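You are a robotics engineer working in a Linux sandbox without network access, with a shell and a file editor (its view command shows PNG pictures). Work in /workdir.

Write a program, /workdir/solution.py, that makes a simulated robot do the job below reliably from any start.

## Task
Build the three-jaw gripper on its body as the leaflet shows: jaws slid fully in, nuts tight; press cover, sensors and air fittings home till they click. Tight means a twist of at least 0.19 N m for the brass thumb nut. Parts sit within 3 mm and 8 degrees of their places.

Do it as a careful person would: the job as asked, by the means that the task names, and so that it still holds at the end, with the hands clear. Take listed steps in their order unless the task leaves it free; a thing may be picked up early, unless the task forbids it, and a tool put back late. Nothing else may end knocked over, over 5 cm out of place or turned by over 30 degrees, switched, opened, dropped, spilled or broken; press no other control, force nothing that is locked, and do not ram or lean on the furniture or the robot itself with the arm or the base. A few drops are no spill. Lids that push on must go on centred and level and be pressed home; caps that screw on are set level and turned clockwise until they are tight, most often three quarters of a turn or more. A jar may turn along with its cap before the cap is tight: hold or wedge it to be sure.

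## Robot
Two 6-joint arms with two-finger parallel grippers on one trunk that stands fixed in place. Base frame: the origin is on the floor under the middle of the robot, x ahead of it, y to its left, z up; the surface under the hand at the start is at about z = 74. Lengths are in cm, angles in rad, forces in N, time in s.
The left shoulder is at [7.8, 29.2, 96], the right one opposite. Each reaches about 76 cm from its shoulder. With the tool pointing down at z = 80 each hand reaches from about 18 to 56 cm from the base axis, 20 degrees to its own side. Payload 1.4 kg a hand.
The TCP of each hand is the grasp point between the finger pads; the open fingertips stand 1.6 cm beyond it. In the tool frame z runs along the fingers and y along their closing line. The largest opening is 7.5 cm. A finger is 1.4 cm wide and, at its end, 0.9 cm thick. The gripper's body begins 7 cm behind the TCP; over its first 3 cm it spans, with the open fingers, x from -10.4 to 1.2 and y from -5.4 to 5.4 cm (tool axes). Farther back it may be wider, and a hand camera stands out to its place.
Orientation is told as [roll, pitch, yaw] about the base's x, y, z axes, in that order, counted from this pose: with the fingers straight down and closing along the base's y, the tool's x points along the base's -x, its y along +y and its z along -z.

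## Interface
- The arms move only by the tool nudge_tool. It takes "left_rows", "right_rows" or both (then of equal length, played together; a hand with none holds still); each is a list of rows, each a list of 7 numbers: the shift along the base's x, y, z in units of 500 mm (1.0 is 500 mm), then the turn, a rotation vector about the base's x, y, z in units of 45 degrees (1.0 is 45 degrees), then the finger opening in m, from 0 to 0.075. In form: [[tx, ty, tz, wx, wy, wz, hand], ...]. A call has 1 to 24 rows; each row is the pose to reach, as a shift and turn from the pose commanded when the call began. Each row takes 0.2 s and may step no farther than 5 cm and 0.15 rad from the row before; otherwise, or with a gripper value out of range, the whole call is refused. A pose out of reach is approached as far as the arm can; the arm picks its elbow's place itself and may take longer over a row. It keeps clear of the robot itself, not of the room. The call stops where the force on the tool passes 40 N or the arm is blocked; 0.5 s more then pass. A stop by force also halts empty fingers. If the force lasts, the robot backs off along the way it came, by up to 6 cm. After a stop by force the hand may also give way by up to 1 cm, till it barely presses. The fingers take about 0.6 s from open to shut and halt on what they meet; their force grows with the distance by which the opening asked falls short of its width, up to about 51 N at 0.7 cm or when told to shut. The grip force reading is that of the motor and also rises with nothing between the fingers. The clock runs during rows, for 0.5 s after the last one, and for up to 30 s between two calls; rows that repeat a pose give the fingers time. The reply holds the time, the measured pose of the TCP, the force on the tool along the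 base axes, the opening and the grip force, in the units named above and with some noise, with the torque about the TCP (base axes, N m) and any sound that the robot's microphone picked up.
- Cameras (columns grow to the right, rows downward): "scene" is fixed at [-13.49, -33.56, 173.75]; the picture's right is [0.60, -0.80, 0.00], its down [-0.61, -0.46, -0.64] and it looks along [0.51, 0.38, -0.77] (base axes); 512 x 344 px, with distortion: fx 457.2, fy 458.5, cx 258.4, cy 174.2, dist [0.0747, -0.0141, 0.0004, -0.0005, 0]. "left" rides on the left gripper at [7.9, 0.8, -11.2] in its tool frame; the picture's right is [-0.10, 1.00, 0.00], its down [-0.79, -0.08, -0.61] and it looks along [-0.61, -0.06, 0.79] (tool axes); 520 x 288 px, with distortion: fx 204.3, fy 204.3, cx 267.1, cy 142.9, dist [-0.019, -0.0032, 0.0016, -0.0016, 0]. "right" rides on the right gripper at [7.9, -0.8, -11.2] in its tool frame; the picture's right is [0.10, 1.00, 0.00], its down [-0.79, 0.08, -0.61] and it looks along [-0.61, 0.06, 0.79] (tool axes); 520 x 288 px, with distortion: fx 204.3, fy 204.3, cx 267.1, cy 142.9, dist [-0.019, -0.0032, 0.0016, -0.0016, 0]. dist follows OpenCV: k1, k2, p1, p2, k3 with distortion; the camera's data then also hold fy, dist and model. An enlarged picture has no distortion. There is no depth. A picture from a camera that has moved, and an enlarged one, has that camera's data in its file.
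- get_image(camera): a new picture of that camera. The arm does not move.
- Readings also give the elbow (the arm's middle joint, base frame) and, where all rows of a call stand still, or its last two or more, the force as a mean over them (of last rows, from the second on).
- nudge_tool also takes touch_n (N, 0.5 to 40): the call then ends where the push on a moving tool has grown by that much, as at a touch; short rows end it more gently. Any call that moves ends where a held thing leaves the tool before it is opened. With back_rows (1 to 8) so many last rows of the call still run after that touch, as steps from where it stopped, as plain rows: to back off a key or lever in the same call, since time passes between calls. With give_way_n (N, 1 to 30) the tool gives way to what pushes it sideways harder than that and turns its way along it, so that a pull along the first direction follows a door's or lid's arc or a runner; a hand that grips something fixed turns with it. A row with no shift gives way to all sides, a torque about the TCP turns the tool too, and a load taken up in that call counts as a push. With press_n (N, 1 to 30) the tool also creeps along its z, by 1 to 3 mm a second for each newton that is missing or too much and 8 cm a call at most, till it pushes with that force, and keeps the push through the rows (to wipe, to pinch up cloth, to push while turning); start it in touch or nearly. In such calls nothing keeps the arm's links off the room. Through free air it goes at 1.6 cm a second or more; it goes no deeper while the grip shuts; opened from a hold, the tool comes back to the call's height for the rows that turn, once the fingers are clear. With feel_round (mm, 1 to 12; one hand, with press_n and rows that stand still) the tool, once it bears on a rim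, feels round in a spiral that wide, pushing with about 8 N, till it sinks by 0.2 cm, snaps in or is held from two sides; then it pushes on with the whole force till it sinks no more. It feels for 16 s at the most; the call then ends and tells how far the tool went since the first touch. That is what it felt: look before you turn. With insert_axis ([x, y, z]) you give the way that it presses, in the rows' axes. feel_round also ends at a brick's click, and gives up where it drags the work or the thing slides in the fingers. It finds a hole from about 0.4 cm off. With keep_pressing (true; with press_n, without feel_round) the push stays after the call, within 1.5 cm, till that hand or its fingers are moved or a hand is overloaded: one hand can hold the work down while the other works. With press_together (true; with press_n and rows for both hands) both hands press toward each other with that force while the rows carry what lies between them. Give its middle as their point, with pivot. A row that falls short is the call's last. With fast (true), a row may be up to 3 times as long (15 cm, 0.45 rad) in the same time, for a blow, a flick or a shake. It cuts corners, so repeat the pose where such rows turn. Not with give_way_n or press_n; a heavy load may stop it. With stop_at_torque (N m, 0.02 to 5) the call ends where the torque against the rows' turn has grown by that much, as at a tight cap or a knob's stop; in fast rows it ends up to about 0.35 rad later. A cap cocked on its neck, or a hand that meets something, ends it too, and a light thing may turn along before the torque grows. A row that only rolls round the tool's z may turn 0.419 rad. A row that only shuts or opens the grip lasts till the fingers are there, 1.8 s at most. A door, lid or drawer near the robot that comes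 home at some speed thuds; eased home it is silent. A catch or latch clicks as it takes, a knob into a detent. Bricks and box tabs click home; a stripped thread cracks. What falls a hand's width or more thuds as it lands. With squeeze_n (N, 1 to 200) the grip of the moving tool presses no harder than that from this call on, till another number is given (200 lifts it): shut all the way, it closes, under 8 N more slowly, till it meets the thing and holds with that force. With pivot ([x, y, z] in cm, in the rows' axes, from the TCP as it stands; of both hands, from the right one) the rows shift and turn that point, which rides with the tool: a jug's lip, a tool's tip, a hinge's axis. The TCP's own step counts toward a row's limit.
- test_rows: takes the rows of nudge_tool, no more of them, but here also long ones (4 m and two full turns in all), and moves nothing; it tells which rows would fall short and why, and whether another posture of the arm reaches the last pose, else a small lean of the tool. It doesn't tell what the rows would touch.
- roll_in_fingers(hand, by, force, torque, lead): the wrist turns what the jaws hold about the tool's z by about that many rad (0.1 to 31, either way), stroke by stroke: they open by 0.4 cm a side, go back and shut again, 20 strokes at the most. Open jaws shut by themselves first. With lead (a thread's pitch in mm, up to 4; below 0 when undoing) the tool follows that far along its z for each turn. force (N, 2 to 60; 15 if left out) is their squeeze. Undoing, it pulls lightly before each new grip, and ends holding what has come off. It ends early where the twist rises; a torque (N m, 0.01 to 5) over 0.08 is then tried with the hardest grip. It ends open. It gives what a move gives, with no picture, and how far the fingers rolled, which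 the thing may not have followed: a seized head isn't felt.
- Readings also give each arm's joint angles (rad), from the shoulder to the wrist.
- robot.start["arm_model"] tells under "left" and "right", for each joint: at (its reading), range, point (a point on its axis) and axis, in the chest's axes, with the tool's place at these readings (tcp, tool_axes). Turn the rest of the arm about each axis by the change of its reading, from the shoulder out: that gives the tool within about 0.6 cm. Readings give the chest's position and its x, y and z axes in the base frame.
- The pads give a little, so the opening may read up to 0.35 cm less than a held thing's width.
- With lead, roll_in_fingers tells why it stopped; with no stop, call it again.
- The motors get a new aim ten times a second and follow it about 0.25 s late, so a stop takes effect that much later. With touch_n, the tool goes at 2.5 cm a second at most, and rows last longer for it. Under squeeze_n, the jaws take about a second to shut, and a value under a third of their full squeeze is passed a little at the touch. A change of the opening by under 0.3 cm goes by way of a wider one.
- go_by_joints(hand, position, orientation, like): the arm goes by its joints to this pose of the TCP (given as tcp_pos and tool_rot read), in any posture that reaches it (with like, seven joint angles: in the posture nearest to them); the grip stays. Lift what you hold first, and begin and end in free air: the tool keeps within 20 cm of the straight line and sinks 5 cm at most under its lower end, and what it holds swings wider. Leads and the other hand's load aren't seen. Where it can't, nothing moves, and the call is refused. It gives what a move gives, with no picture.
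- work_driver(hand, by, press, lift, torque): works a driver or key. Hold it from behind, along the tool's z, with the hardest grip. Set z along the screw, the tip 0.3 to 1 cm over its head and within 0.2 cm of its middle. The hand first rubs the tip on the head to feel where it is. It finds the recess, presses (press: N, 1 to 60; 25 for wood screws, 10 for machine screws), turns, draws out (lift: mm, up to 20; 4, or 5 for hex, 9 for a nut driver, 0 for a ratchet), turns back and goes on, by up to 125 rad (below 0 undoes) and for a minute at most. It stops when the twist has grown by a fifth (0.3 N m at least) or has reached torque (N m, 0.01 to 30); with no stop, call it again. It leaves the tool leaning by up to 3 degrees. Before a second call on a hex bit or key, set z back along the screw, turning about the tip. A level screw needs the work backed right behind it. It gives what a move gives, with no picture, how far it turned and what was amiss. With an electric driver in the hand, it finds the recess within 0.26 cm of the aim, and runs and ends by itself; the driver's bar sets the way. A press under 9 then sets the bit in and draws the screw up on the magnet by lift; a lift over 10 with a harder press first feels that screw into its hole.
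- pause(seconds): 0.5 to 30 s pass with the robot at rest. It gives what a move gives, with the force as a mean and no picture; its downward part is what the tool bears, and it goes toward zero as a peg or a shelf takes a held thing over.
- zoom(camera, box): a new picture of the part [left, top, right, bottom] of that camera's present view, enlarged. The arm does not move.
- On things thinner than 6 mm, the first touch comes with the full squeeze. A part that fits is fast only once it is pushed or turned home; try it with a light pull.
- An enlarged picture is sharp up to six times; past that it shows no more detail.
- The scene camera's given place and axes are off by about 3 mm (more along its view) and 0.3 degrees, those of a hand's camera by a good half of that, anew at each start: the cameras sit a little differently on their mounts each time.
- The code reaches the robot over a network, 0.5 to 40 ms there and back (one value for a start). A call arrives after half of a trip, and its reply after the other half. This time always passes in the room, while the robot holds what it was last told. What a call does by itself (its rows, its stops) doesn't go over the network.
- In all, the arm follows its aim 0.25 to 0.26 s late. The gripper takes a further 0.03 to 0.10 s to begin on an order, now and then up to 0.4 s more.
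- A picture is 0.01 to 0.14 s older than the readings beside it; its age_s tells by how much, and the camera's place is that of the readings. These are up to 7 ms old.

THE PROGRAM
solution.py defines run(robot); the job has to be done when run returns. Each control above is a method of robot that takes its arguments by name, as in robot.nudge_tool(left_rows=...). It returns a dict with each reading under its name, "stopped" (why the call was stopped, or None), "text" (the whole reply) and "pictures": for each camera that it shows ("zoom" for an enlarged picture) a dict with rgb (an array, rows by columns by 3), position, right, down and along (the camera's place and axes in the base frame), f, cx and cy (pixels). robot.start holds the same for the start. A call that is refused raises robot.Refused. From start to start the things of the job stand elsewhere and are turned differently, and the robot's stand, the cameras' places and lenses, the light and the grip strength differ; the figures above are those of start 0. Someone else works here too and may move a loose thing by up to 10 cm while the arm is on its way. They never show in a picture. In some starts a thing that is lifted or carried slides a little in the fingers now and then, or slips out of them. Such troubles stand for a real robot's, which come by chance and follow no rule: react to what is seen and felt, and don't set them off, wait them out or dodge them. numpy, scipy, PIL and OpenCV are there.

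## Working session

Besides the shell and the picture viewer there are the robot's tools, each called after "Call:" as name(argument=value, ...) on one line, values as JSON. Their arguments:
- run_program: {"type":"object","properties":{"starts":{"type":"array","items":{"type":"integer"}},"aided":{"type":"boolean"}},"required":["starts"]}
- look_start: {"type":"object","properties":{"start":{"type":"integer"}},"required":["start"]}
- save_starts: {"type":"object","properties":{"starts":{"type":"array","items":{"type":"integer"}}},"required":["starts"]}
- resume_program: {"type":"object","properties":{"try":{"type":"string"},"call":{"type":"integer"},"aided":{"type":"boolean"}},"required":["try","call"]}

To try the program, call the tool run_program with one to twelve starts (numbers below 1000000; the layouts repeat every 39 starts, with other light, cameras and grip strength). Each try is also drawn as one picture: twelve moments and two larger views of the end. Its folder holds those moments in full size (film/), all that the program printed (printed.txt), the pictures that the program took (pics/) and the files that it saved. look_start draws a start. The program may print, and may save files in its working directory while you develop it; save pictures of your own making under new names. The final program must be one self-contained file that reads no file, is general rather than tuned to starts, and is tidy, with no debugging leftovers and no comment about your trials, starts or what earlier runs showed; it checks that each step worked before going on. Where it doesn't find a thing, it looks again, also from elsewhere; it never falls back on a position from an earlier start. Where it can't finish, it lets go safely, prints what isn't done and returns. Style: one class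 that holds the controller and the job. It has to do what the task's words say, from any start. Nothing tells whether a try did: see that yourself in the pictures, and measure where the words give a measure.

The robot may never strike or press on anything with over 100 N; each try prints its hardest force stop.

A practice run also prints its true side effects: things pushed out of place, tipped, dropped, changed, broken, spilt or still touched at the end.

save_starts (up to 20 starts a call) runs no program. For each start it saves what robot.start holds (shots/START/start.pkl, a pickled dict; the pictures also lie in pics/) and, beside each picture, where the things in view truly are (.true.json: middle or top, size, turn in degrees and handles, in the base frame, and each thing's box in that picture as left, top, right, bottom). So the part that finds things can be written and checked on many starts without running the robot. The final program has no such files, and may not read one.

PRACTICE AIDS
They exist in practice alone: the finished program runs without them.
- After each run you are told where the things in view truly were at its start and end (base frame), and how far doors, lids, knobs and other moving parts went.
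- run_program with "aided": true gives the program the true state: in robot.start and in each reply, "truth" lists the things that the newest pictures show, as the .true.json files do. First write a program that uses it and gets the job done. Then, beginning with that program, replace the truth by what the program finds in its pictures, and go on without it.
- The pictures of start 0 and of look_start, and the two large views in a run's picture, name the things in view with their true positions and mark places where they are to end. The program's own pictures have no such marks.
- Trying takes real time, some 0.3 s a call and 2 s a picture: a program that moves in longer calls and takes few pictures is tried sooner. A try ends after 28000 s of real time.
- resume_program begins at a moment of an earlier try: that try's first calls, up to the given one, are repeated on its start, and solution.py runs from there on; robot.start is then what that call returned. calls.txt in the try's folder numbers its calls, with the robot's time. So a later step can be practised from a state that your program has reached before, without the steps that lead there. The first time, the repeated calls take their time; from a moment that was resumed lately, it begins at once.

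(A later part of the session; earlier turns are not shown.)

Call:
run_program(starts=[0,12])

```text
start 0: the program ran to its end; ended at 114 s after 96 calls; force stops 0; side effects: none; picture: runs/015_start0/film.png
truly, at the start (base frame, cm): red buffer ring middle [58.5, 28.4, 74.6], turned -101.0 degrees; steel piston middle [35.3, 23.2, 75.7], turned 26.0 degrees; dark steel jaw middle [33.5, 4.8, 76.9], turned 9.0 degrees; blue stepped block middle [41.1, 31.8, 75.1], turned -107.0 degrees; green grip sleeve middle [32.7, -6.3, 75.1], turned -115.0 degrees; dark steel jaw middle [33.7, 32.7, 76.9], turned -55.0 degrees; blue stepped block middle [49.9, 41.9, 75.1], turned -15.0 degrees; green grip sleeve middle [35.8, -27.7, 75.1], turned 23.0 degrees; dark steel jaw middle [29.9, 44.5, 76.9], turned -159.0 degrees; blue stepped block middle [59.4, 46.5, 75.1], turned -83.0 degrees; green grip sleeve middle [41.3, -15.2, 75.1], turned -4.0 degrees; black round cover middle [52.6, 17.4, 74.7], turned 134.0 degrees; brass thumb nut middle [42.0, -10.6, 74.7], turned -97.0 degrees; brass thumb nut middle [61.5, -11.6, 74.7], turned -50.0 degrees; brass thumb nut middle [59.9, 3.9, 74.7], turned 31.0 degrees; orange sensor middle [28.1, -4.7, 76.7], turned -118.0 degrees
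truly, at the end (base frame, cm): red buffer ring middle [59.3, 20.4, 74.6], turned -99.0 degrees; steel piston middle [35.3, 23.2, 75.7], turned 26.0 degrees; dark steel jaw middle [33.5, 4.8, 76.9], turned 9.0 degrees; blue stepped block middle [41.1, 31.8, 75.1], turned -107.0 degrees; green grip sleeve middle [32.7, -6.3, 75.1], turned -115.0 degrees; dark steel jaw middle [33.7, 32.7, 76.9], turned -55.0 degrees; blue stepped block middle [49.9, 41.9, 75.1], turned -15.0 degrees; green grip sleeve middle [35.8, -27.7, 75.1], turned 23.0 degrees; dark steel jaw middle [29.9, 44.5, 76.9], turned -159.0 degrees; blue stepped block middle [59.4, 46.5, 75.1], turned -83.0 degrees; green grip sleeve middle [41.3, -15.2, 75.1], turned -4.0 degrees; black round cover middle [52.6, 17.4, 74.7], turned 134.0 degrees; brass thumb nut middle [42.0, -10.6, 74.7], turned -97.0 degrees; brass thumb nut middle [61.5, -11.6, 74.7], turned -50.0 degrees; brass thumb nut middle [59.9, 3.9, 74.7], turned 31.0 degrees; orange sensor middle [28.1, -4.7, 76.7], turned -118.0 degrees
Traceback (most recent call last):
  File "solution.py", line 19, in run
    put(s,RING,5.2,5.4); put(s,PISTON,2.65,4); s.checkpoint('b')
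    ~~~^^^^^^^^^^^^^^^^
  File "solution.py", line 5, in put
    plan=s.take(s.plan([p for p in s.loose if p.kind is kind],[goal])); arm=plan.arm
                                                                            ^^^^^^^^
AttributeError: 'NoneType' object has no attribute 'arm'
real 196 cpu 42

start 12: the program ran to its end; ended at 192 s after 151 calls; force stops 0; side effects: none; picture: runs/015_start12/film.png
truly, at the start (base frame, cm): red buffer ring middle [35.5, 21.6, 74.6], turned 115.0 degrees; steel piston middle [38.9, 12.9, 75.7], turned 12.0 degrees; dark steel jaw middle [26.2, 7.2, 76.9], turned -152.0 degrees; blue stepped block middle [48.8, 32.1, 75.1], turned 33.0 degrees; green grip sleeve middle [42.3, -34.7, 75.1], turned 52.0 degrees; dark steel jaw middle [35.0, 47.5, 76.9], turned -175.0 degrees; blue stepped block middle [53.6, 12.6, 75.1], turned -51.0 degrees; green grip sleeve middle [63.9, -35.9, 75.1], turned 7.0 degrees; dark steel jaw middle [55.4, -0.7, 76.9], turned 147.0 degrees; blue stepped block middle [33.1, 34.1, 75.1], turned -12.0 degrees; green grip sleeve middle [54.5, -11.6, 75.1], turned -166.0 degrees; black round cover middle [23.5, -5.1, 74.7], turned 3.0 degrees; brass thumb nut middle [29.7, -36.6, 74.7], turned 12.0 degrees; brass thumb nut middle [38.0, -14.5, 74.7], turned 146.0 degrees; brass thumb nut middle [23.5, -24.8, 74.7], turned -152.0 degrees; orange sensor middle [42.4, -15.0, 76.7], turned -63.0 degrees
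truly, at the end (base frame, cm): red buffer ring middle [44.0, -0.1, 76.8], turned -176.0 degrees; steel piston middle [44.0, 0.0, 79.1], turned 81.0 degrees; dark steel jaw middle [26.2, 7.2, 76.9], turned -152.0 degrees; blue stepped block middle [48.8, 32.1, 75.1], turned 33.0 degrees; green grip sleeve middle [42.3, -34.7, 75.1], turned 52.0 degrees; dark steel jaw middle [35.0, 47.5, 76.9], turned -175.0 degrees; blue stepped block middle [53.6, 12.6, 75.1], turned -51.0 degrees; green grip sleeve middle [63.9, -35.9, 75.1], turned 7.0 degrees; dark steel jaw middle [55.4, -0.7, 76.9], turned 147.0 degrees; blue stepped block middle [33.1, 34.1, 75.1], turned -12.0 degrees; green grip sleeve middle [54.5, -11.6, 75.1], turned -166.0 degrees; black round cover middle [23.5, -5.1, 74.7], turned 3.0 degrees; brass thumb nut middle [29.7, -36.6, 74.7], turned 12.0 degrees; brass thumb nut middle [38.0, -14.5, 74.7], turned 146.0 degrees; brass thumb nut middle [23.5, -24.8, 74.7], turned -152.0 degrees; orange sensor middle [42.4, -15.0, 76.7], turned -63.0 degrees
real 281 cpu 57
```

```bash
cd /workdir && ls && ls src dev runs | head -80 && cat src/a_geom.py src/b_parts.py
```

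```text
dev
pics
runs
shots
solution.py
src
start0
tmp
dev:
__pycache__
bodies.py
bodyfit.py
bodyfit2.py
build.py
dbg.py
errfit.py
fingerfit.py
harness.py
jc.py
kin.py
layouts.py
lib.py
partfit.py
sol.py
t1.py
t2.py
tdet.py
v.py
view.py
vis.py

runs:
003_start1
004_start2
005_start2
006_start2
007_start2
008_start2
009_start2
010_start2
011_start2
011_start41
011_start5
012_start2
012_start41
013_start12
013_start5
014_start0
014_start16
014_start35
014_start7
015_start0
015_start12

src:
a_geom.py
b_parts.py
c_vision.py
d_detect.py
e_robot.py
f_map.py
"""Builds the three-jaw gripper of the leaflet. Lengths are in cm, angles in rad.

Every part is known by a small mesh. It is found by its colour and located by fitting the mesh's edges to a
picture. The arms' joint offsets are calibrated on the gripper's body, and each part is measured again in the
hand, together with its place, before it is put in.
"""
from functools import lru_cache
from types import SimpleNamespace as Rec

import cv2
import numpy as np
from scipy.optimize import least_squares
from scipy.spatial.transform import Rotation

TABLE = 74.0
HANDS = ("left", "right")
UP = np.array([0.0, 0.0, 1.0])
DOWN = np.diag([-1.0, 1.0, -1.0, 1.0])


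# ---------------------------------------------------------------------------------------------------- poses

def pose(shift=(0, 0, 0), turn=(0, 0, 0)):
    """The pose, or stack of poses, with this shift and this rotation vector."""
    shift, turn = np.broadcast_arrays(np.asarray(shift, float), np.asarray(turn, float))
    T = np.zeros(shift.shape[:-1] + (4, 4))
    T[..., :3, :3] = Rotation.from_rotvec(turn.reshape(-1, 3).copy()).as_matrix().reshape(T[..., :3, :3].shape)
    T[..., :3, 3], T[..., 3, 3] = shift, 1
    return T


def about(axis, angle):
    return pose(turn=np.asarray(angle, float)[..., None] * np.eye(3)[axis])


def lift(height):
    return pose(np.asarray(height, float)[..., None] * UP)


def apply(T, points):
    if np.ndim(points) == 1:
        return T[..., :3, :3] @ np.asarray(points, float) + T[..., :3, 3]
    return points @ np.swapaxes(T[..., :3, :3], -1, -2) + T[..., None, :3, 3]


def twist(T):
    return np.concatenate([T[..., :3, 3], Rotation.from_matrix(T[..., :3, :3]).as_rotvec()], -1)


def unit(v):
    return v / (np.linalg.norm(v, axis=-1, keepdims=True) + 1e-12)


def swing(a, b):
    """The shortest rotation vector that takes direction a to direction b."""
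    return unit(np.cross(a, b)) * np.arctan2(np.linalg.norm(np.cross(a, b)), np.dot(a, b))


inv, norm = np.linalg.inv, np.linalg.norm


# ------------------------------------------------------------------------------------------------- the arms

ARM_BASE = {"left": np.array([6, 30, 96.02]), "right": np.array([6, -30, 96.02])}
SHOULDER, UPPER_ARM, FOREARM, WRIST, TCP = 2.0, 26.4, 25.224, 7.4, np.array([4.4, 0, 16.63])
JOINT_MIN = np.array([-2.5, -1.536, 0.06, -4.437, -1.536, -2.059])
JOINT_MAX = np.array([2.5, 2.059, 2.81, -1.365, 1.536, 2.059])


def forward(hand, q):
    """The tool's pose for azimuth, shoulder, elbow, wrist pitch, wrist lean and roll."""
    azimuth, shoulder, elbow, wrist, lean, roll = np.moveaxis(q, -1, 0)
    links = ((UPPER_ARM, shoulder), (FOREARM, shoulder + elbow), (WRIST, shoulder + elbow + wrist + np.pi))
    out = SHOULDER + sum(length * np.sin(angle) for length, angle in links)
    up = sum(length * np.cos(angle) for length, angle in links)
    return (pose(ARM_BASE[hand]) @ about(2, azimuth) @ pose(np.stack([out, 0 * out, up], -1))
            @ about(1, shoulder + elbow + wrist) @ about(0, lean) @ about(2, roll) @ DOWN @ pose(TCP))


def backward(hand, X):
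    """The joint angles for a pose of the tool, and by how much they stay inside their ranges."""
    centre = apply(X, -TCP) - ARM_BASE[hand]
    azimuth = np.arctan2(centre[..., 1], centre[..., 0])
    R = about(2, -azimuth) @ X @ DOWN
    pitch, lean = np.arctan2(R[..., 0, 2], R[..., 2, 2]), -np.arcsin(np.clip(R[..., 1, 2], -1, 1))
    roll = np.arctan2(R[..., 1, 0], R[..., 1, 1])
    out = np.hypot(centre[..., 0], centre[..., 1]) + WRIST * np.sin(pitch) - SHOULDER
    up = centre[..., 2] + WRIST * np.cos(pitch)
    bend = (out ** 2 + up ** 2 - UPPER_ARM ** 2 - FOREARM ** 2) / (2 * UPPER_ARM * FOREARM)
    elbow = np.arccos(np.clip(bend, -1, 1))
    shoulder = np.arctan2(out, up) - np.arctan2(FOREARM * np.sin(elbow), UPPER_ARM + FOREARM * np.cos(elbow))
    q = np.stack([azimuth, shoulder, elbow, pitch - shoulder - elbow, lean, roll], -1)
    room = np.minimum(q - JOINT_MIN, JOINT_MAX - q) * (1, 1, 0.5, 1, 1, 1)
    return q, room.min(-1) - np.maximum(bend - 1, 0)


def jacobian(hand, q, point):
    """How a point that rides with the tool shifts, and how the tool turns, with each joint."""
    X, moved = forward(hand, q), forward(hand, q + 1e-5 * np.eye(6))
    return np.hstack([apply(moved, point) - apply(X, point), twist(moved @ inv(X))[:, 3:]]).T / 1e-5


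# --------------------------------------------------------------------------------------------------- shapes
# A solid's hull is a list of upright boxes with rounded corners: middle, half sizes, corner radius.

def loft(rings, colour="grey", hull=(), tube=False):
    rings = np.asarray(rings, float)
    count, around = rings.shape[:2]
    i, j = np.meshgrid(np.arange(count if tube else count - 1), np.arange(around), indexing="ij")
    a, b, c, d = [(m % count * around + n % around).ravel()
                  for m, n in ((i, j), (i, j + 1), (i + 1, j + 1), (i + 1, j))]
    faces = [np.c_[a, b, c], np.c_[a, c, d]]
    if not tube:
        k = np.arange(1, around - 1)
        faces += [np.c_[0 * k, k + 1, k], np.c_[0 * k, k, k + 1] + (count - 1) * around]
    points, faces = rings.reshape(-1, 3), np.vstack(faces)
    if np.linalg.det(points[faces]).sum() < 0:
        faces = faces[:, ::-1]
    return Rec(points=points, faces=faces, colour=colour, hull=list(hull))


def lathe(profile, colour="grey", at=(0, 0), sides=24, tube=False):
    angle = np.arange(sides) * 2 * np.pi / sides
    rings = [np.c_[at[0] + r * np.cos(angle), at[1] + r * np.sin(angle), 0 * angle + z] for r, z in profile]
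    low, high = min(z for _, z in profile), max(z for _, z in profile)
    hull = [(*at, (z0 + z1) / 2, r0, r0, (z1 - z0) / 2 + 0.05, r0)
            for (r0, z0), (r1, z1) in zip(profile, profile[1:]) if r0 == r1 and z1 - z0 > 0.05 * (high - low) + 0.02]
    return loft(rings, colour, hull, tube)


def box(x0, x1, y0, y1, z0, z1, colour="grey", nose=None):
    outline = [(x0, y0), (x1, y0), (x1, y1), (x0, y1)]
    if nose:
        outline = [(x0, y0 + nose[1]), (x0 + nose[0], y0), *outline[1:3], (x0 + nose[0], y1), (x0, y1 - nose[1])]
    hull = [((x0 + x1) / 2, (y0 + y1) / 2, (z0 + z1) / 2, (x1 - x0) / 2, (y1 - y0) / 2, (z1 - z0) / 2, 0)]
    return loft([[(x, y, z) for x, y in outline] for z in (z0, z1)], colour, hull)


def sector(inner, outer, gap, z0, z1, start):
    def arc(r, z):
        angle = start + np.linspace(np.arcsin(gap / r), 2 * np.pi / 3 - np.arcsin(gap / r), 12)
        return np.c_[r * np.cos(angle), r * np.sin(angle), 0 * angle + z]
    hull = [(0, 0, (z0 + z1) / 2, outer, outer, (z1 - z0) / 2, outer)] if start == 0 else []
    return loft(np.stack([arc(inner, z0), arc(outer, z0), arc(outer, z1), arc(inner, z1)], 1), hull=hull)


def placed(solids, T):
    return [Rec(points=apply(T, s.points), faces=s.faces, colour=s.colour, hull=[]) for s in solids]


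def mesh(solids):
    """Solids joined into one shape, with the edges that can show in a picture."""
    first = np.cumsum([0] + [len(s.points) for s in solids])
    points = np.vstack([s.points for s in solids])
    faces = np.vstack([s.faces + k for s, k in zip(solids, first)])
    normals = unit(np.cross(points[faces[:, 1]] - points[faces[:, 0]], points[faces[:, 2]] - points[faces[:, 0]]))
    edges = np.sort(np.vstack([faces[:, [0, 1]], faces[:, [1, 2]], faces[:, [2, 0]]]), 1)
    order = np.lexsort(edges.T)
    edges, sides = edges[order][::2], (order % len(faces)).reshape(-1, 2)
    bend = (normals[sides[:, 0]] * normals[sides[:, 1]]).sum(1)
    bent = bend < 0.99999
    return Rec(solids=solids, points=points, faces=faces, normals=normals, edges=edges[bent], sides=sides[bent],
               crease=bend[bent] < 0.9, colours=np.concatenate([[s.colour] * len(s.faces) for s in solids]),
               hull=np.array([h for s in solids for h in s.hull]).reshape(-1, 7),
               middle=(points.min(0) + points.max(0)) / 2, radius=norm(np.ptp(points, axis=0)) / 2)


def distance(points, things, near=3.0):
    """For each stack of points, how far it stays from the nearest of the things, up to `near`."""
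    least = np.full(len(points), near)
    flat = points.reshape(-1, 3).astype(np.float32)
    owner = np.repeat(np.arange(len(points)), points.shape[1])
    for shape, T in things:
        local = apply(inv(T).astype(np.float32), flat)
        close = (np.abs(local - shape.middle) < np.ptp(shape.points, axis=0) / 2 + near).all(1)
        if close.any():
            d = np.abs(local[close, None] - shape.hull[:, :3]) - shape.hull[:, 3:6]
            side = d[..., :2] + shape.hull[:, 6:]
            side = norm(np.maximum(side, 0), axis=2) + np.minimum(side.max(2), 0) - shape.hull[:, 6]
            gap = np.hypot(np.maximum(side, 0), np.maximum(d[..., 2], 0)) + np.minimum(np.maximum(side, d[..., 2]), 0)
            np.minimum.at(least, owner[close], gap.min(1))
    return least


# ------------------------------------------------------------------------------------------------- the hand
# A finger in sections along the tool's z: z, its two edges along x, its thickness.

FINGER = np.array([(1.53, -0.46, 0.60, 0.27), (0.51, -1.44, 0.59, 0.47), (-1.2, -2.58, 0.62, 0.75),
                   (-4.0, -4.47, 0.64, 1.9), (-6.8, -6.0, 1.4, 2.3)])
PAD = np.array([0.0, 0.0, 1.1])


@lru_cache(64)
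def fingers(width, palm=True):
    y = width / 2
    solids = [loft([[(a, s * y, z), (b, s * y, z), (b, s * (y + t), z), (a, s * (y + 0.1), z)]
                    for z, a, b, t in FINGER]) for s in (-1, 1)]
    return mesh(solids + [box(-10.4, 1.4, -6.2, 6.2, -10, -6.6)] * palm)


@lru_cache(64)
def hand_points(width):
    """Points on the fingers, the gripper's body and the camera."""
    def grid(*ranges):
        return np.stack(np.meshgrid(*[np.linspace(*r) for r in ranges]), -1).reshape(-1, 3)
    points = []
    for z in (1.53, 1.0, 0.5, -0.1, -0.8, -1.6, -2.5, -3.5, -4.6, -5.7):
        a, b, t = [np.interp(-z, -FINGER[:, 0], FINGER[:, k]) for k in (1, 2, 3)]
        for x in np.linspace(a, b + max(0, -0.1 * z), int((b - a) / 0.8) + 2):
            points += [(x, s * (width / 2 + d), z) for s in (-1, 1) for d in (0, t * np.interp(x, (a, b), (0.5, 1)))]
    body = grid((-10.4, 1.4, 8), (-5.6, 5.6, 8), (-7, -7, 1)), grid((-10.4, 1.4, 3), (-5.6, 5.6, 3), (-10, -18, 2))
    camera = apply(pose((7.9, 0, -11.2), (0, -0.66, 0)), grid((-2.4, 2.4, 4), (-3, 3, 4), (-2.6, 0.4, 2)))
    return np.vstack([points, *body, camera])


# ------------------------------------------------------------------------------------------------ the parts
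# The body's frame: the origin on the table under the bore, x away from the ports.

PLATE, BORE_FLOOR, LEDGE, BODY_TOP, PORT_TOP = 0.8, 1.4, 4.274, 5.64, 3.24
PORT_X, FITTING_PORTS, SENSOR_PORTS = -7.99, (-1.3, 1.3), (-3.9, 3.9)
SLOTS = np.arange(3) * 2 * np.pi / 3
STUD_RADIUS, STUD_TOP = 3.9, 5.9

BODY = mesh([box(-9.76, 6.55, -7.12, 7.12, 0, PLATE), box(-9.357, -5.847, -5.263, 5.263, PLATE, PORT_TOP),
             lathe([(5.78, PLATE), (5.78, LEDGE), (2.09, LEDGE), (2.09, BORE_FLOOR)], sides=48)]
            + [sector(2.14, 4.99, gap, z0, z1, start) for start in SLOTS
               for gap, z0, z1 in ((1.133, LEDGE, 4.917), (0.747, 4.917, BODY_TOP))]
            + [lathe([(1.1, PORT_TOP), (1.1, PORT_TOP + 0.01), (0.506, PORT_TOP + 0.01), (0.506, PORT_TOP)],
                     "print", (PORT_X, y), tube=True) for y in FITTING_PORTS + SENSOR_PORTS])
RACK = mesh([box(4.6, 8.4, -34, -12.5, 0, 2.2)])
LEAFLET = mesh([loft([[(0, y, 0), (13.5, y, 27.3), (19.4, y, 0)] for y in (-21, 21)], "print",
                     [(9.7 + z / 4, 0, z / 2 + 0.7, 9.7 - z / 4, 21, z / 2 + 0.7, 0) for z in range(0, 28, 2)])])
STAND = mesh([box(-10, 16.6, -44, 44, 72, 85.7), box(-10, 7, -6, 6, 85, 130)]
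             + [lathe([(5, 85), (5, 102)], at=base[:2]) for base in ARM_BASE.values()])


def kind(name, count, colour, solids, axial=True):
    return Rec(name=name, count=count, colour=colour, shape=mesh(solids), axial=axial)


RING = kind("ring", 1, "red", [
    lathe([(0.89, 0), (1.84, 0), (1.95, 0.11), (1.95, 1.09), (1.84, 1.2), (0.89, 1.2)], "red", sides=32, tube=True)])
PISTON = kind("piston", 1, "grey", [
    lathe([(1.8, 0), (2.0, 0.3), (2.0, 0.7), (1.32, 0.7), (1.32, 2.1), (0.59, 2.1), (0.59, 3.4)], sides=32)])
JAW = kind("jaw", 3, "grey", [
    box(-2.52, 1.24, -1.05, 1.05, 0, 0.6, nose=(0.27, 0.12)), box(-2.52, 1.24, -0.68, 0.68, 0.6, 1.26, nose=(0.2, 0.12)),
    box(-1.33, 1.23, -0.68, 0.68, 1.26, 1.75), lathe([(0.29, 1.75), (0.29, 5.8), (0.2, STUD_TOP)], sides=16)], False)
COVER = kind("cover", 1, "grey", [
    lathe([(2.3, 0), (2.3, 1.04), (2.22, 1.12), (1.89, 1.12), (1.89, 1.32), (1.81, 1.4)], sides=40)])
BLOCK = kind("block", 3, "blue", [
    box(-1.21, 2.19, -1.1, 1.1, 0.18, 1.36, "blue"), box(1.34, 2.19, -1.1, 1.1, 1.36, 2.31, "blue"),
    box(-1.21, 2.19, -1.1, -0.75, 0, 0.18, "blue"), box(-1.21, 2.19, 0.75, 1.1, 0, 0.18, "blue"),
    lathe([(0.34, 1.36), (0.34, 1.365), (0.33, 1.365), (0.33, 1.36)], "blue", sides=16, tube=True)], False)
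SLEEVE = kind("sleeve", 3, "green", [
    lathe([(0.33, 0), (0.93, 0), (1, 0.07), (1, 2.13), (0.93, 2.2), (0.41, 2.2), (0.33, 2.12)], "green", tube=True)])
NUT = kind("nut", 3, "brass", [
    lathe([(0.31, 0), (0.6, 0), (0.6, 0.41), (1.18, 0.41), (1.18, 1.4), (0.31, 1.4)], "brass", tube=True)])
FITTING = kind("fitting", 2, "blue", [
    lathe([(0.42, 0), (0.5, 0.08), (0.5, 1.3), (0.8, 1.3), (0.8, 2.12)]),
    lathe([(0.75, 2.12), (0.75, 3.9), (0.65, 4.0), (0.28, 4.0), (0.28, 3.5)], "blue")])
SENSOR = kind("sensor", 2, "orange", [
    lathe([(0.32, 0), (0.4, 0.08), (0.4, 1.28), (0.65, 1.28), (0.65, 2.1)]),
    lathe([(0.69, 2.1), (0.69, 4.53), (0.61, 4.61)], "orange"), lathe([(0.4, 4.61), (0.4, 5.32), (0.32, 5.4)])])
KINDS = (RING, PISTON, JAW, COVER, BLOCK, SLEEVE, NUT, FITTING, SENSOR)


def resting(kind, *downs):
    """The part's poses on a level surface, with each of these directions of its own pointing down."""
    turns = [about(0, np.pi) if down[2] == 1 else pose(turn=swing(unit(np.array(down, float)), -UP)) for down in downs]
    return [lift(-apply(T, kind.shape.points)[:, 2].min()) @ T for T in turns]


for part, downs in ((RING, ()), (PISTON, ()), (JAW, ()), (COVER, ()), (BLOCK, ()), (SLEEVE, [(1, 0, 0)]), (NUT, ()),
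                    (FITTING, [(1, 0, 0.025)]), (SENSOR, [(1, 0, 0)])):
    part.rests = resting(part, (0, 0, -1), *downs)

# Where a part may be pinched: the pads' point on it, its width there, and the turns about its axis (None: any).
RING.holds = [((0, 0, 1.15), 3.9, None)]
PISTON.holds = [((0, 0, 2.95), 1.18, None)]
JAW.holds = [((0, 0, 2.75), 0.6, None)]
COVER.holds = [((0, 0, 0.95), 4.6, None)]
BLOCK.holds = [((0.2, 0, 1.05), 2.2, (0, np.pi)), ((0.49, 0, 1.05), 3.4, (np.pi / 2, -np.pi / 2))]
SLEEVE.holds = [((0, 0, 1.6), 2.0, None)]
NUT.holds = [((0, 0, 1.05), 2.4, None)]
FITTING.holds = [((0, 0, 3.2), 1.5, None)]
SENSOR.holds = [((0, 0, 3.9), 1.38, None)]
```

```bash
cd /workdir && cat src/c_vision.py src/d_detect.py
```

```text
# --------------------------------------------------------------------------------------------------- vision
# A view has a camera pose T, a matrix K and an image. Things are pairs of a shape and its pose in the room.

TINTS = {"red": (1.0, 0.15), "orange": (0.55, -0.5), "brass": (0.13, -0.55), "green": (-0.95, -0.35),
         "blue": (-0.55, 0.85)}


def make_view(picture):
    K = np.array([[picture["f"], 0, picture["cx"]], [0, picture.get("fy", picture["f"]), picture["cy"]], [0, 0, 1.0]])
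    rgb = np.ascontiguousarray(picture["rgb"])
    if "dist" in picture:
        maps = cv2.initUndistortRectifyMap(K, np.array(picture["dist"], float), None, K, rgb.shape[1::-1], cv2.CV_32F)
        rgb = cv2.remap(rgb, *maps, cv2.INTER_CUBIC, borderMode=cv2.BORDER_REPLICATE)
    axes = Rotation.from_matrix(np.array([picture["right"], picture["down"], picture["along"]]).T)
    return Rec(T=pose(picture["position"], axes.as_rotvec()), K=K, image=rgb.astype(np.float32),
               size=np.array(rgb.shape[1::-1]), covers=[])


def pixels(view, points):
    local = apply(inv(view.T), points)
    return local[..., :2] / np.maximum(local[..., 2:], 0.5) * view.K[(0, 1), (0, 1)] + view.K[:2, 2]


def inside(view, uv, margin=0):
    return ((uv >= margin) & (uv <= view.size - 1 - margin)).all(-1)


def ground(view, uv, height):
    """Where the ray through a pixel meets this height."""
    ray = (uv - view.K[:2, 2]) / view.K[(0, 1), (0, 1)] @ view.T[:3, :2].T + view.T[:3, 2]
    return view.T[:3, 3] + ray * (height - view.T[2, 3]) / np.minimum(ray[..., 2:], -1e-3)


def facing(view, shape, T):
    eye = apply(inv(T), view.T[:3, 3])
    return (shape.normals * (eye - shape.points[shape.faces[:, 0]])).sum(1) > 0


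def hidden(view, points, things):
    """Which of the points lie behind one of the things."""
    camera = inv(view.T)
    local = apply(camera, points)
    out = np.zeros(len(points), bool)
    rays = unit(local)
    local = (local - 0.04 * rays).astype(np.float32)
    for shape, T in things:
        middle = apply(camera @ T, shape.middle)
        near = np.flatnonzero(norm(np.cross(rays, middle), axis=1) < shape.radius)
        if len(near):
            corners = apply(camera @ T, shape.points)[shape.faces[facing(view, shape, T)]]
            weights = inv(corners[np.abs(np.linalg.det(corners)) > 1e-7]).astype(np.float32)
            a, b, c = [local[near] @ weights[:, :, k].T for k in range(3)]
            out[near] |= ((a > 0) & (b > 0) & (c > 0) & (a + b + c > 1)).any(1)
    return out


def outline(view, shape, T, others=(), step=4.0, creases=True):
    """Points along the shape's edges that the view shows, with the edges' normals in the picture."""
    front = facing(view, shape, T)[shape.sides]
    edges = shape.edges[(front[:, 0] != front[:, 1]) | (shape.crease & front.all(1) & creases)]
    edges = edges[(apply(inv(view.T) @ T, shape.points)[edges, 2] > 1).all(1)]
    along = np.diff(pixels(view, apply(T, shape.points))[edges], axis=1)[:, 0]
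    lengths = np.minimum(norm(along, axis=1), 1500)
    marks = np.arange(step / 2, lengths.sum(), step)
    k = np.searchsorted(np.cumsum(lengths), marks)
    rest = ((np.cumsum(lengths)[k] - marks) / lengths[k])[:, None]
    points = shape.points[edges[k, 0]] * rest + shape.points[edges[k, 1]] * (1 - rest)
    shown = inside(view, pixels(view, apply(T, points)), 3)
    shown[shown] = ~hidden(view, apply(T, points[shown]), [(shape, T), *view.covers, *others])
    return points[shown], unit(along[k[shown]])[:, ::-1] * (-1, 1)


def nearest_edges(view, uv, normals, reach):
    """How far along each normal the picture has an edge, and how clear that is."""
    steps = np.arange(-reach - 1, reach + 1.01, 0.5)
    profile = 0
    for aside in (-1.5, 0, 1.5):
        at = ((uv + aside * normals[:, ::-1] * (1, -1))[:, None] + steps[:, None] * normals[:, None]).astype(np.float32)
        profile = profile + cv2.remap(view.image, at[..., 0], at[..., 1], cv2.INTER_CUBIC,
                                      borderMode=cv2.BORDER_REPLICATE) / 3
    slope = norm(profile[:, 2:] - profile[:, :-2], axis=2)
    steps, before, peak, after = steps[2:-2], slope[:, :-2], slope[:, 1:-1], slope[:, 2:]
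    score = ((peak >= before) & (peak > after)) * peak / (peak + 25) * np.exp(-0.5 * (steps / (0.6 * reach)) ** 2)
    best = np.arange(len(uv)), score.argmax(1)
    before, peak, after, found = before[best], peak[best], after[best], score[best] > 0
    offset = steps[best[1]] + 0.25 * (before - after) / np.minimum(before - 2 * peak + after, -1e-6)
    return offset * found, peak ** 2 / (peak ** 2 + 10 ** 2) * found


def track(view, shape, T, sigma, others=(), reaches=(8, 5, 3, 2), step=4.0, prior=None, creases=True):
    """Fits the shape's edges to the picture. Sigma tells how far it may shift and turn from the prior pose.

    Returns the pose and the share of its edges that the picture bears out."""
    prior, stiffness = T if prior is None else prior, np.diag(np.array(sigma, float) ** -2)
    focal, support = view.K[(0, 1), (0, 1)], 0.0
    for reach in reaches:
        points, normals = outline(view, shape, T, others, step, creases)
        if len(points) < 10:
            return T, 0.0
        uv = pixels(view, apply(T, points))
        offset, clear = nearest_edges(view, uv, normals, reach)
        aim, scale = uv + offset[:, None] * normals, max(0.3 * reach, 0.5)
        for _ in range(4):
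            to_camera = inv(view.T) @ T
            uv = pixels(view, apply(T, points))
            miss = ((aim - uv) * normals).sum(1)
            slope = np.c_[normals * focal, -(normals * (uv - view.K[:2, 2])).sum(1)] / apply(to_camera, points)[:, 2:]
            slope = slope @ to_camera[:3, :3]
            J = np.c_[slope, np.cross(points, slope)]
            weighted = J.T * clear / (1 + (miss / scale) ** 2) ** 2 / (4 * scale ** 2)
            change = np.linalg.solve(weighted @ J + stiffness, weighted @ miss - stiffness @ twist(inv(prior) @ T))
            T = T @ pose(change[:3], change[3:])
        support = float((clear * (np.abs(miss) < 1)).mean())
    return T, support


def edge_maps(view, shrink):
    """The edge strength of the shrunk picture for eight directions of the normal."""
    image = cv2.resize(view.image, None, fx=1 / shrink, fy=1 / shrink, interpolation=cv2.INTER_AREA)
    image = cv2.GaussianBlur(image, (0, 0), 0.7)
    gx, gy = [cv2.Sobel(image, cv2.CV_32F, *order, scale=0.25) for order in ((1, 0), (0, 1))]
    xx, xy, yy = (gx * gx).sum(2), (gx * gy).sum(2), (gy * gy).sum(2)
    strength, angle = (xx + yy) / (xx + yy + 15 ** 2), np.arctan2(2 * xy, xx - yy) / 2
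    return np.array([strength * np.cos(angle - k * np.pi / 8) ** 8 for k in range(8)], np.float32)


def direction_bins(normals):
    return np.round(np.arctan2(normals[:, 1], normals[:, 0]) / (np.pi / 8)).astype(int) % 8


def shifted(view, T, point, shift):
    """The pose moved square to the view, so that a point of it moves by this many pixels."""
    local = apply(inv(view.T) @ T, point)
    return pose(view.T[:3, :2] @ (shift * local[2] / view.K[(0, 1), (0, 1)])) @ T


def slide(view, shape, guesses, reach, others=(), shrink=2, keep=3):
    """The guessed poses that match the picture best once they are slid over it, best first."""
    margin = int(reach / shrink)
    maps = np.pad(edge_maps(view, shrink), ((0, 0), (margin, margin + 1), (margin, margin + 1)), constant_values=0.08)
    found = []
    for T in guesses:
        points, normals = outline(view, shape, T, others, 2.5 * shrink)
        if len(points) >= 10:
            x, y = np.round((pixels(view, apply(T, points)) + 0.5) / shrink - 0.5).astype(int).T
            match = sum(maps[k, j:j + 2 * margin + 1, i:i + 2 * margin + 1]
                        for k, i, j in zip(direction_bins(normals), x, y)) / (len(points) + 10)
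            _, best, _, at = cv2.minMaxLoc(match)
            found.append((best, shifted(view, T, points.mean(0), (np.array(at) - margin) * shrink)))
    return [T for _, T in sorted(found, key=lambda f: -f[0])[:keep]]


def sweep(view, shape, xs, ys, yaws, others=(), keep=4):
    """The upright poses on the table at which the shape's edges match the picture best."""
    maps, found = edge_maps(view, 2), []
    for x in np.array_split(xs, 2):
        for y in np.array_split(ys, 3):
            places = np.stack(np.meshgrid(x, y, [TABLE]), -1).reshape(-1, 3)
            for yaw in yaws:
                points, normals = outline(view, shape, pose(places.mean(0), yaw * UP), others, 4)
                if len(points) >= 30:
                    some = slice(None, None, len(points) // 150 + 1)
                    uv = pixels(view, places[:, None] + apply(about(2, yaw), points[some]))
                    i, j = np.moveaxis(np.clip(uv // 2, 0, view.size // 2 - 1).astype(int), -1, 0)
                    match = np.where(inside(view, uv), maps[direction_bins(normals[some]), j, i], 0.1).mean(1)
                    found.append((match.max(), pose(places[match.argmax()], yaw * UP)))
    return [T for _, T in sorted(found, key=lambda f: -f[0])[:keep]]


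def paint(view, things, colours=None, corner=(0, 0), size=None, shrink=1.0):
    """A mask of the things' faces, or of those in these colours, for the picture or a shrunk part of it."""
    mask = np.zeros((view.size if size is None else size)[::-1], np.uint8)
    for shape, T in things:
        uv = np.clip((pixels(view, apply(T, shape.points)) - corner + 0.5) / shrink - 0.5, -4000, 4000)
        shown = facing(view, shape, T) & (True if colours is None else np.isin(shape.colours, colours))
        for triangle in np.round(uv[shape.faces[shown]] * 8).astype(np.int32):
            cv2.fillConvexPoly(mask, triangle, 1, shift=3)
    return mask


def grown(mask, by):
    return cv2.dilate(mask, cv2.getStructuringElement(cv2.MORPH_ELLIPSE, (2 * int(by) + 1,) * 2))


def tones(view):
    """Red and blue against green, and the brightness, all as logarithms."""
    red, green, blue = np.moveaxis(np.log(np.maximum(cv2.GaussianBlur(view.image, (0, 0), 0.7), 0) + 8), -1, 0)
    return np.stack([red - green, blue - green, green], -1)


def colour_maps(view, table):
    """For each colour, how much each pixel looks like it beside the table's tone."""
    tone = tones(view) - table
    maps = {}
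    for name, tint in TINTS.items():
        share = tone[..., :2] @ tint / np.dot(tint, tint)
        aside = np.abs(tone[..., :2] @ (tint[1], -tint[0])) / np.dot(tint, tint) / (0.04 + 0.2 * np.abs(share))
        maps[name] = np.clip(share / 0.25 - 1.1, 0, 1) * np.clip(2 - aside, 0, 1)
    cool = tone[..., 1] - 0.3 * tone[..., 0]
    maps["grey"] = (np.clip(cool / 0.08 - 1, 0, 1) * np.clip(4 - cool / 0.14, 0, 1)
                    * np.clip(3 - np.abs(tone[..., 0] + 0.08) / 0.07, 0, 1))
    return {name: m.astype(np.float32) for name, m in maps.items()}


def table_tone(view, things):
    """The commonest tone where the view shows the table in front of the robot, or None."""
    i, j = np.mgrid[2:view.size[0]:5, 2:view.size[1]:5].reshape(2, -1)
    x, y, _ = ground(view, np.c_[i, j], TABLE).T
    free = (x > 20) & (x < 70) & (np.abs(y) < 50) & (grown(paint(view, [*view.covers, *things]), 4)[j, i] == 0)
    samples = tones(view)[j[free], i[free]]
    samples = samples[samples[:, 1] - samples[:, 0] < -0.08]
    return np.median(samples, 0) if len(samples) > 500 else None


def colour_match(view, likeness, known, kind, T, reach):
    """Slides the part over the picture to where its colour fills it and ends at its rim."""
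    middle = apply(T, kind.shape.middle)
    per_cm = view.K[0, 0] / apply(inv(view.T), middle)[2]
    shrink = max(1.0, per_cm / 8)
    rim, margin = max(2, int(0.35 * per_cm / shrink)), int(reach * per_cm / shrink)
    uv = pixels(view, apply(T, kind.shape.points))
    corner, size = uv.min(0) - (rim + 1) * shrink, (np.ptp(uv, axis=0) / shrink).astype(int) + 2 * rim + 3
    body = paint(view, [(kind.shape, T)], [kind.colour], corner, size, shrink)
    around = grown(body, rim) - body
    warp = np.c_[np.eye(2) * shrink, corner + (0.5 - margin) * shrink - 0.5]
    seen, alike = [cv2.warpAffine(m, warp, tuple(size + 2 * margin), flags=cv2.INTER_LINEAR | cv2.WARP_INVERSE_MAP)
                   for m in (known, likeness * known)]
    shown, filled, spilt = [cv2.matchTemplate(m, t.astype(np.float32), cv2.TM_CCORR)
                            for m, t in ((seen, body), (alike, body), (alike, around))]
    match = (filled - 0.3 * (shown - filled)) / (shown + spilt + 0.3 * (body.sum() - shown) + 1)
    _, best, _, at = cv2.minMaxLoc(match)
    return best, shifted(view, T, kind.shape.middle, (np.array(at) - margin) * shrink)


def rest_guesses(kind):
    for number, rest in enumerate(kind.rests):
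        level = kind.axial and abs(rest[2, 2]) > 0.99
        for yaw in [0.0] if level else np.arange(0, 2 * np.pi, np.pi / 9):
            yield number, about(2, yaw) @ rest


def identify(view, likeness, known, colour, uv, reach, floor, things, slack):
    """The part of this colour that best explains the picture round a pixel, as a record, or None."""
    guesses = []
    for kind in (k for k in KINDS if k.colour == colour):
        coloured = kind.shape.points[kind.shape.faces[kind.shape.colours == colour]].reshape(-1, 3)
        centre = np.median(coloured, 0) if kind is JAW else (coloured.min(0) + coloured.max(0)) / 2
        matches = []
        for number, T in rest_guesses(kind):
            middle = apply(T, centre)
            T = pose(ground(view, uv, floor(ground(view, uv, TABLE + PLATE + middle[2])) + middle[2]) - middle) @ T
            matches.append((*colour_match(view, likeness, known, kind, T, reach), kind, number))
        guesses += sorted(matches, key=lambda m: -m[0])[:4]
    best, top = None, max(g[0] for g in guesses)
    for match, T, kind, number in guesses:
        if match < max(0.25, top - 0.2):
            continue
        rest, eye, middle = kind.rests[number], view.T[:3, 3], apply(T, kind.shape.middle)
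        height = apply(rest, kind.shape.middle)[2]
        height += floor(ground(view, pixels(view, middle), TABLE + PLATE + height))
        T = pose((middle - eye) * (height - middle[2]) / (middle[2] - eye[2])) @ T
        sigma = np.abs(np.r_[rest[:3, :3].T @ (1, 1, slack), rest[:3, :3].T @ (slack / 20, slack / 20, 0.3)])
        far = max(3, int(0.35 * view.K[0, 0] / norm(middle - eye)))
        T, support = track(view, kind.shape, T, sigma, things, (far, (far + 2) // 2, 2, 2), max(1.5, far / 3))
        score = support * colour_match(view, likeness, known, kind, T, 0)[0]
        if best is None or score > best.score:
            best = Rec(kind=kind, T=T, rest=number, score=score)
    return best


def open_ground(view, colour, things):
    """Where in the picture this colour would tell of a loose part."""
    masking = [(shape, T) for shape, T in things if colour == "grey" or {colour, "print"} & set(shape.colours)]
    blocked = paint(view, masking, None if colour == "grey" else [colour, "print"]) | paint(view, view.covers)
    return 1 - grown(blocked, 1 + view.K[0, 0] / 250).astype(np.float32)


def blobs(view, likeness, least):
    """Patches of a colour that are about a part's size, as their pixel, their place and their span."""
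    mask = cv2.morphologyEx((likeness > 0.5).astype(np.uint8), cv2.MORPH_OPEN, np.ones((2, 2)))
    _, _, boxes, centres = cv2.connectedComponentsWithStats(mask)
    for size, uv in zip(boxes[1:], centres[1:]):
        place = ground(view, uv, TABLE + 1.2)
        per_cm = view.K[0, 0] / apply(inv(view.T), place)[2]
        area, span = size[4] / per_cm ** 2, size[2:4].max() / per_cm
        if per_cm > 3 and least < area < 50 and span < 14 and 16 < place[0] < 85 and abs(place[1]) < 66:
            yield uv, place, span
```

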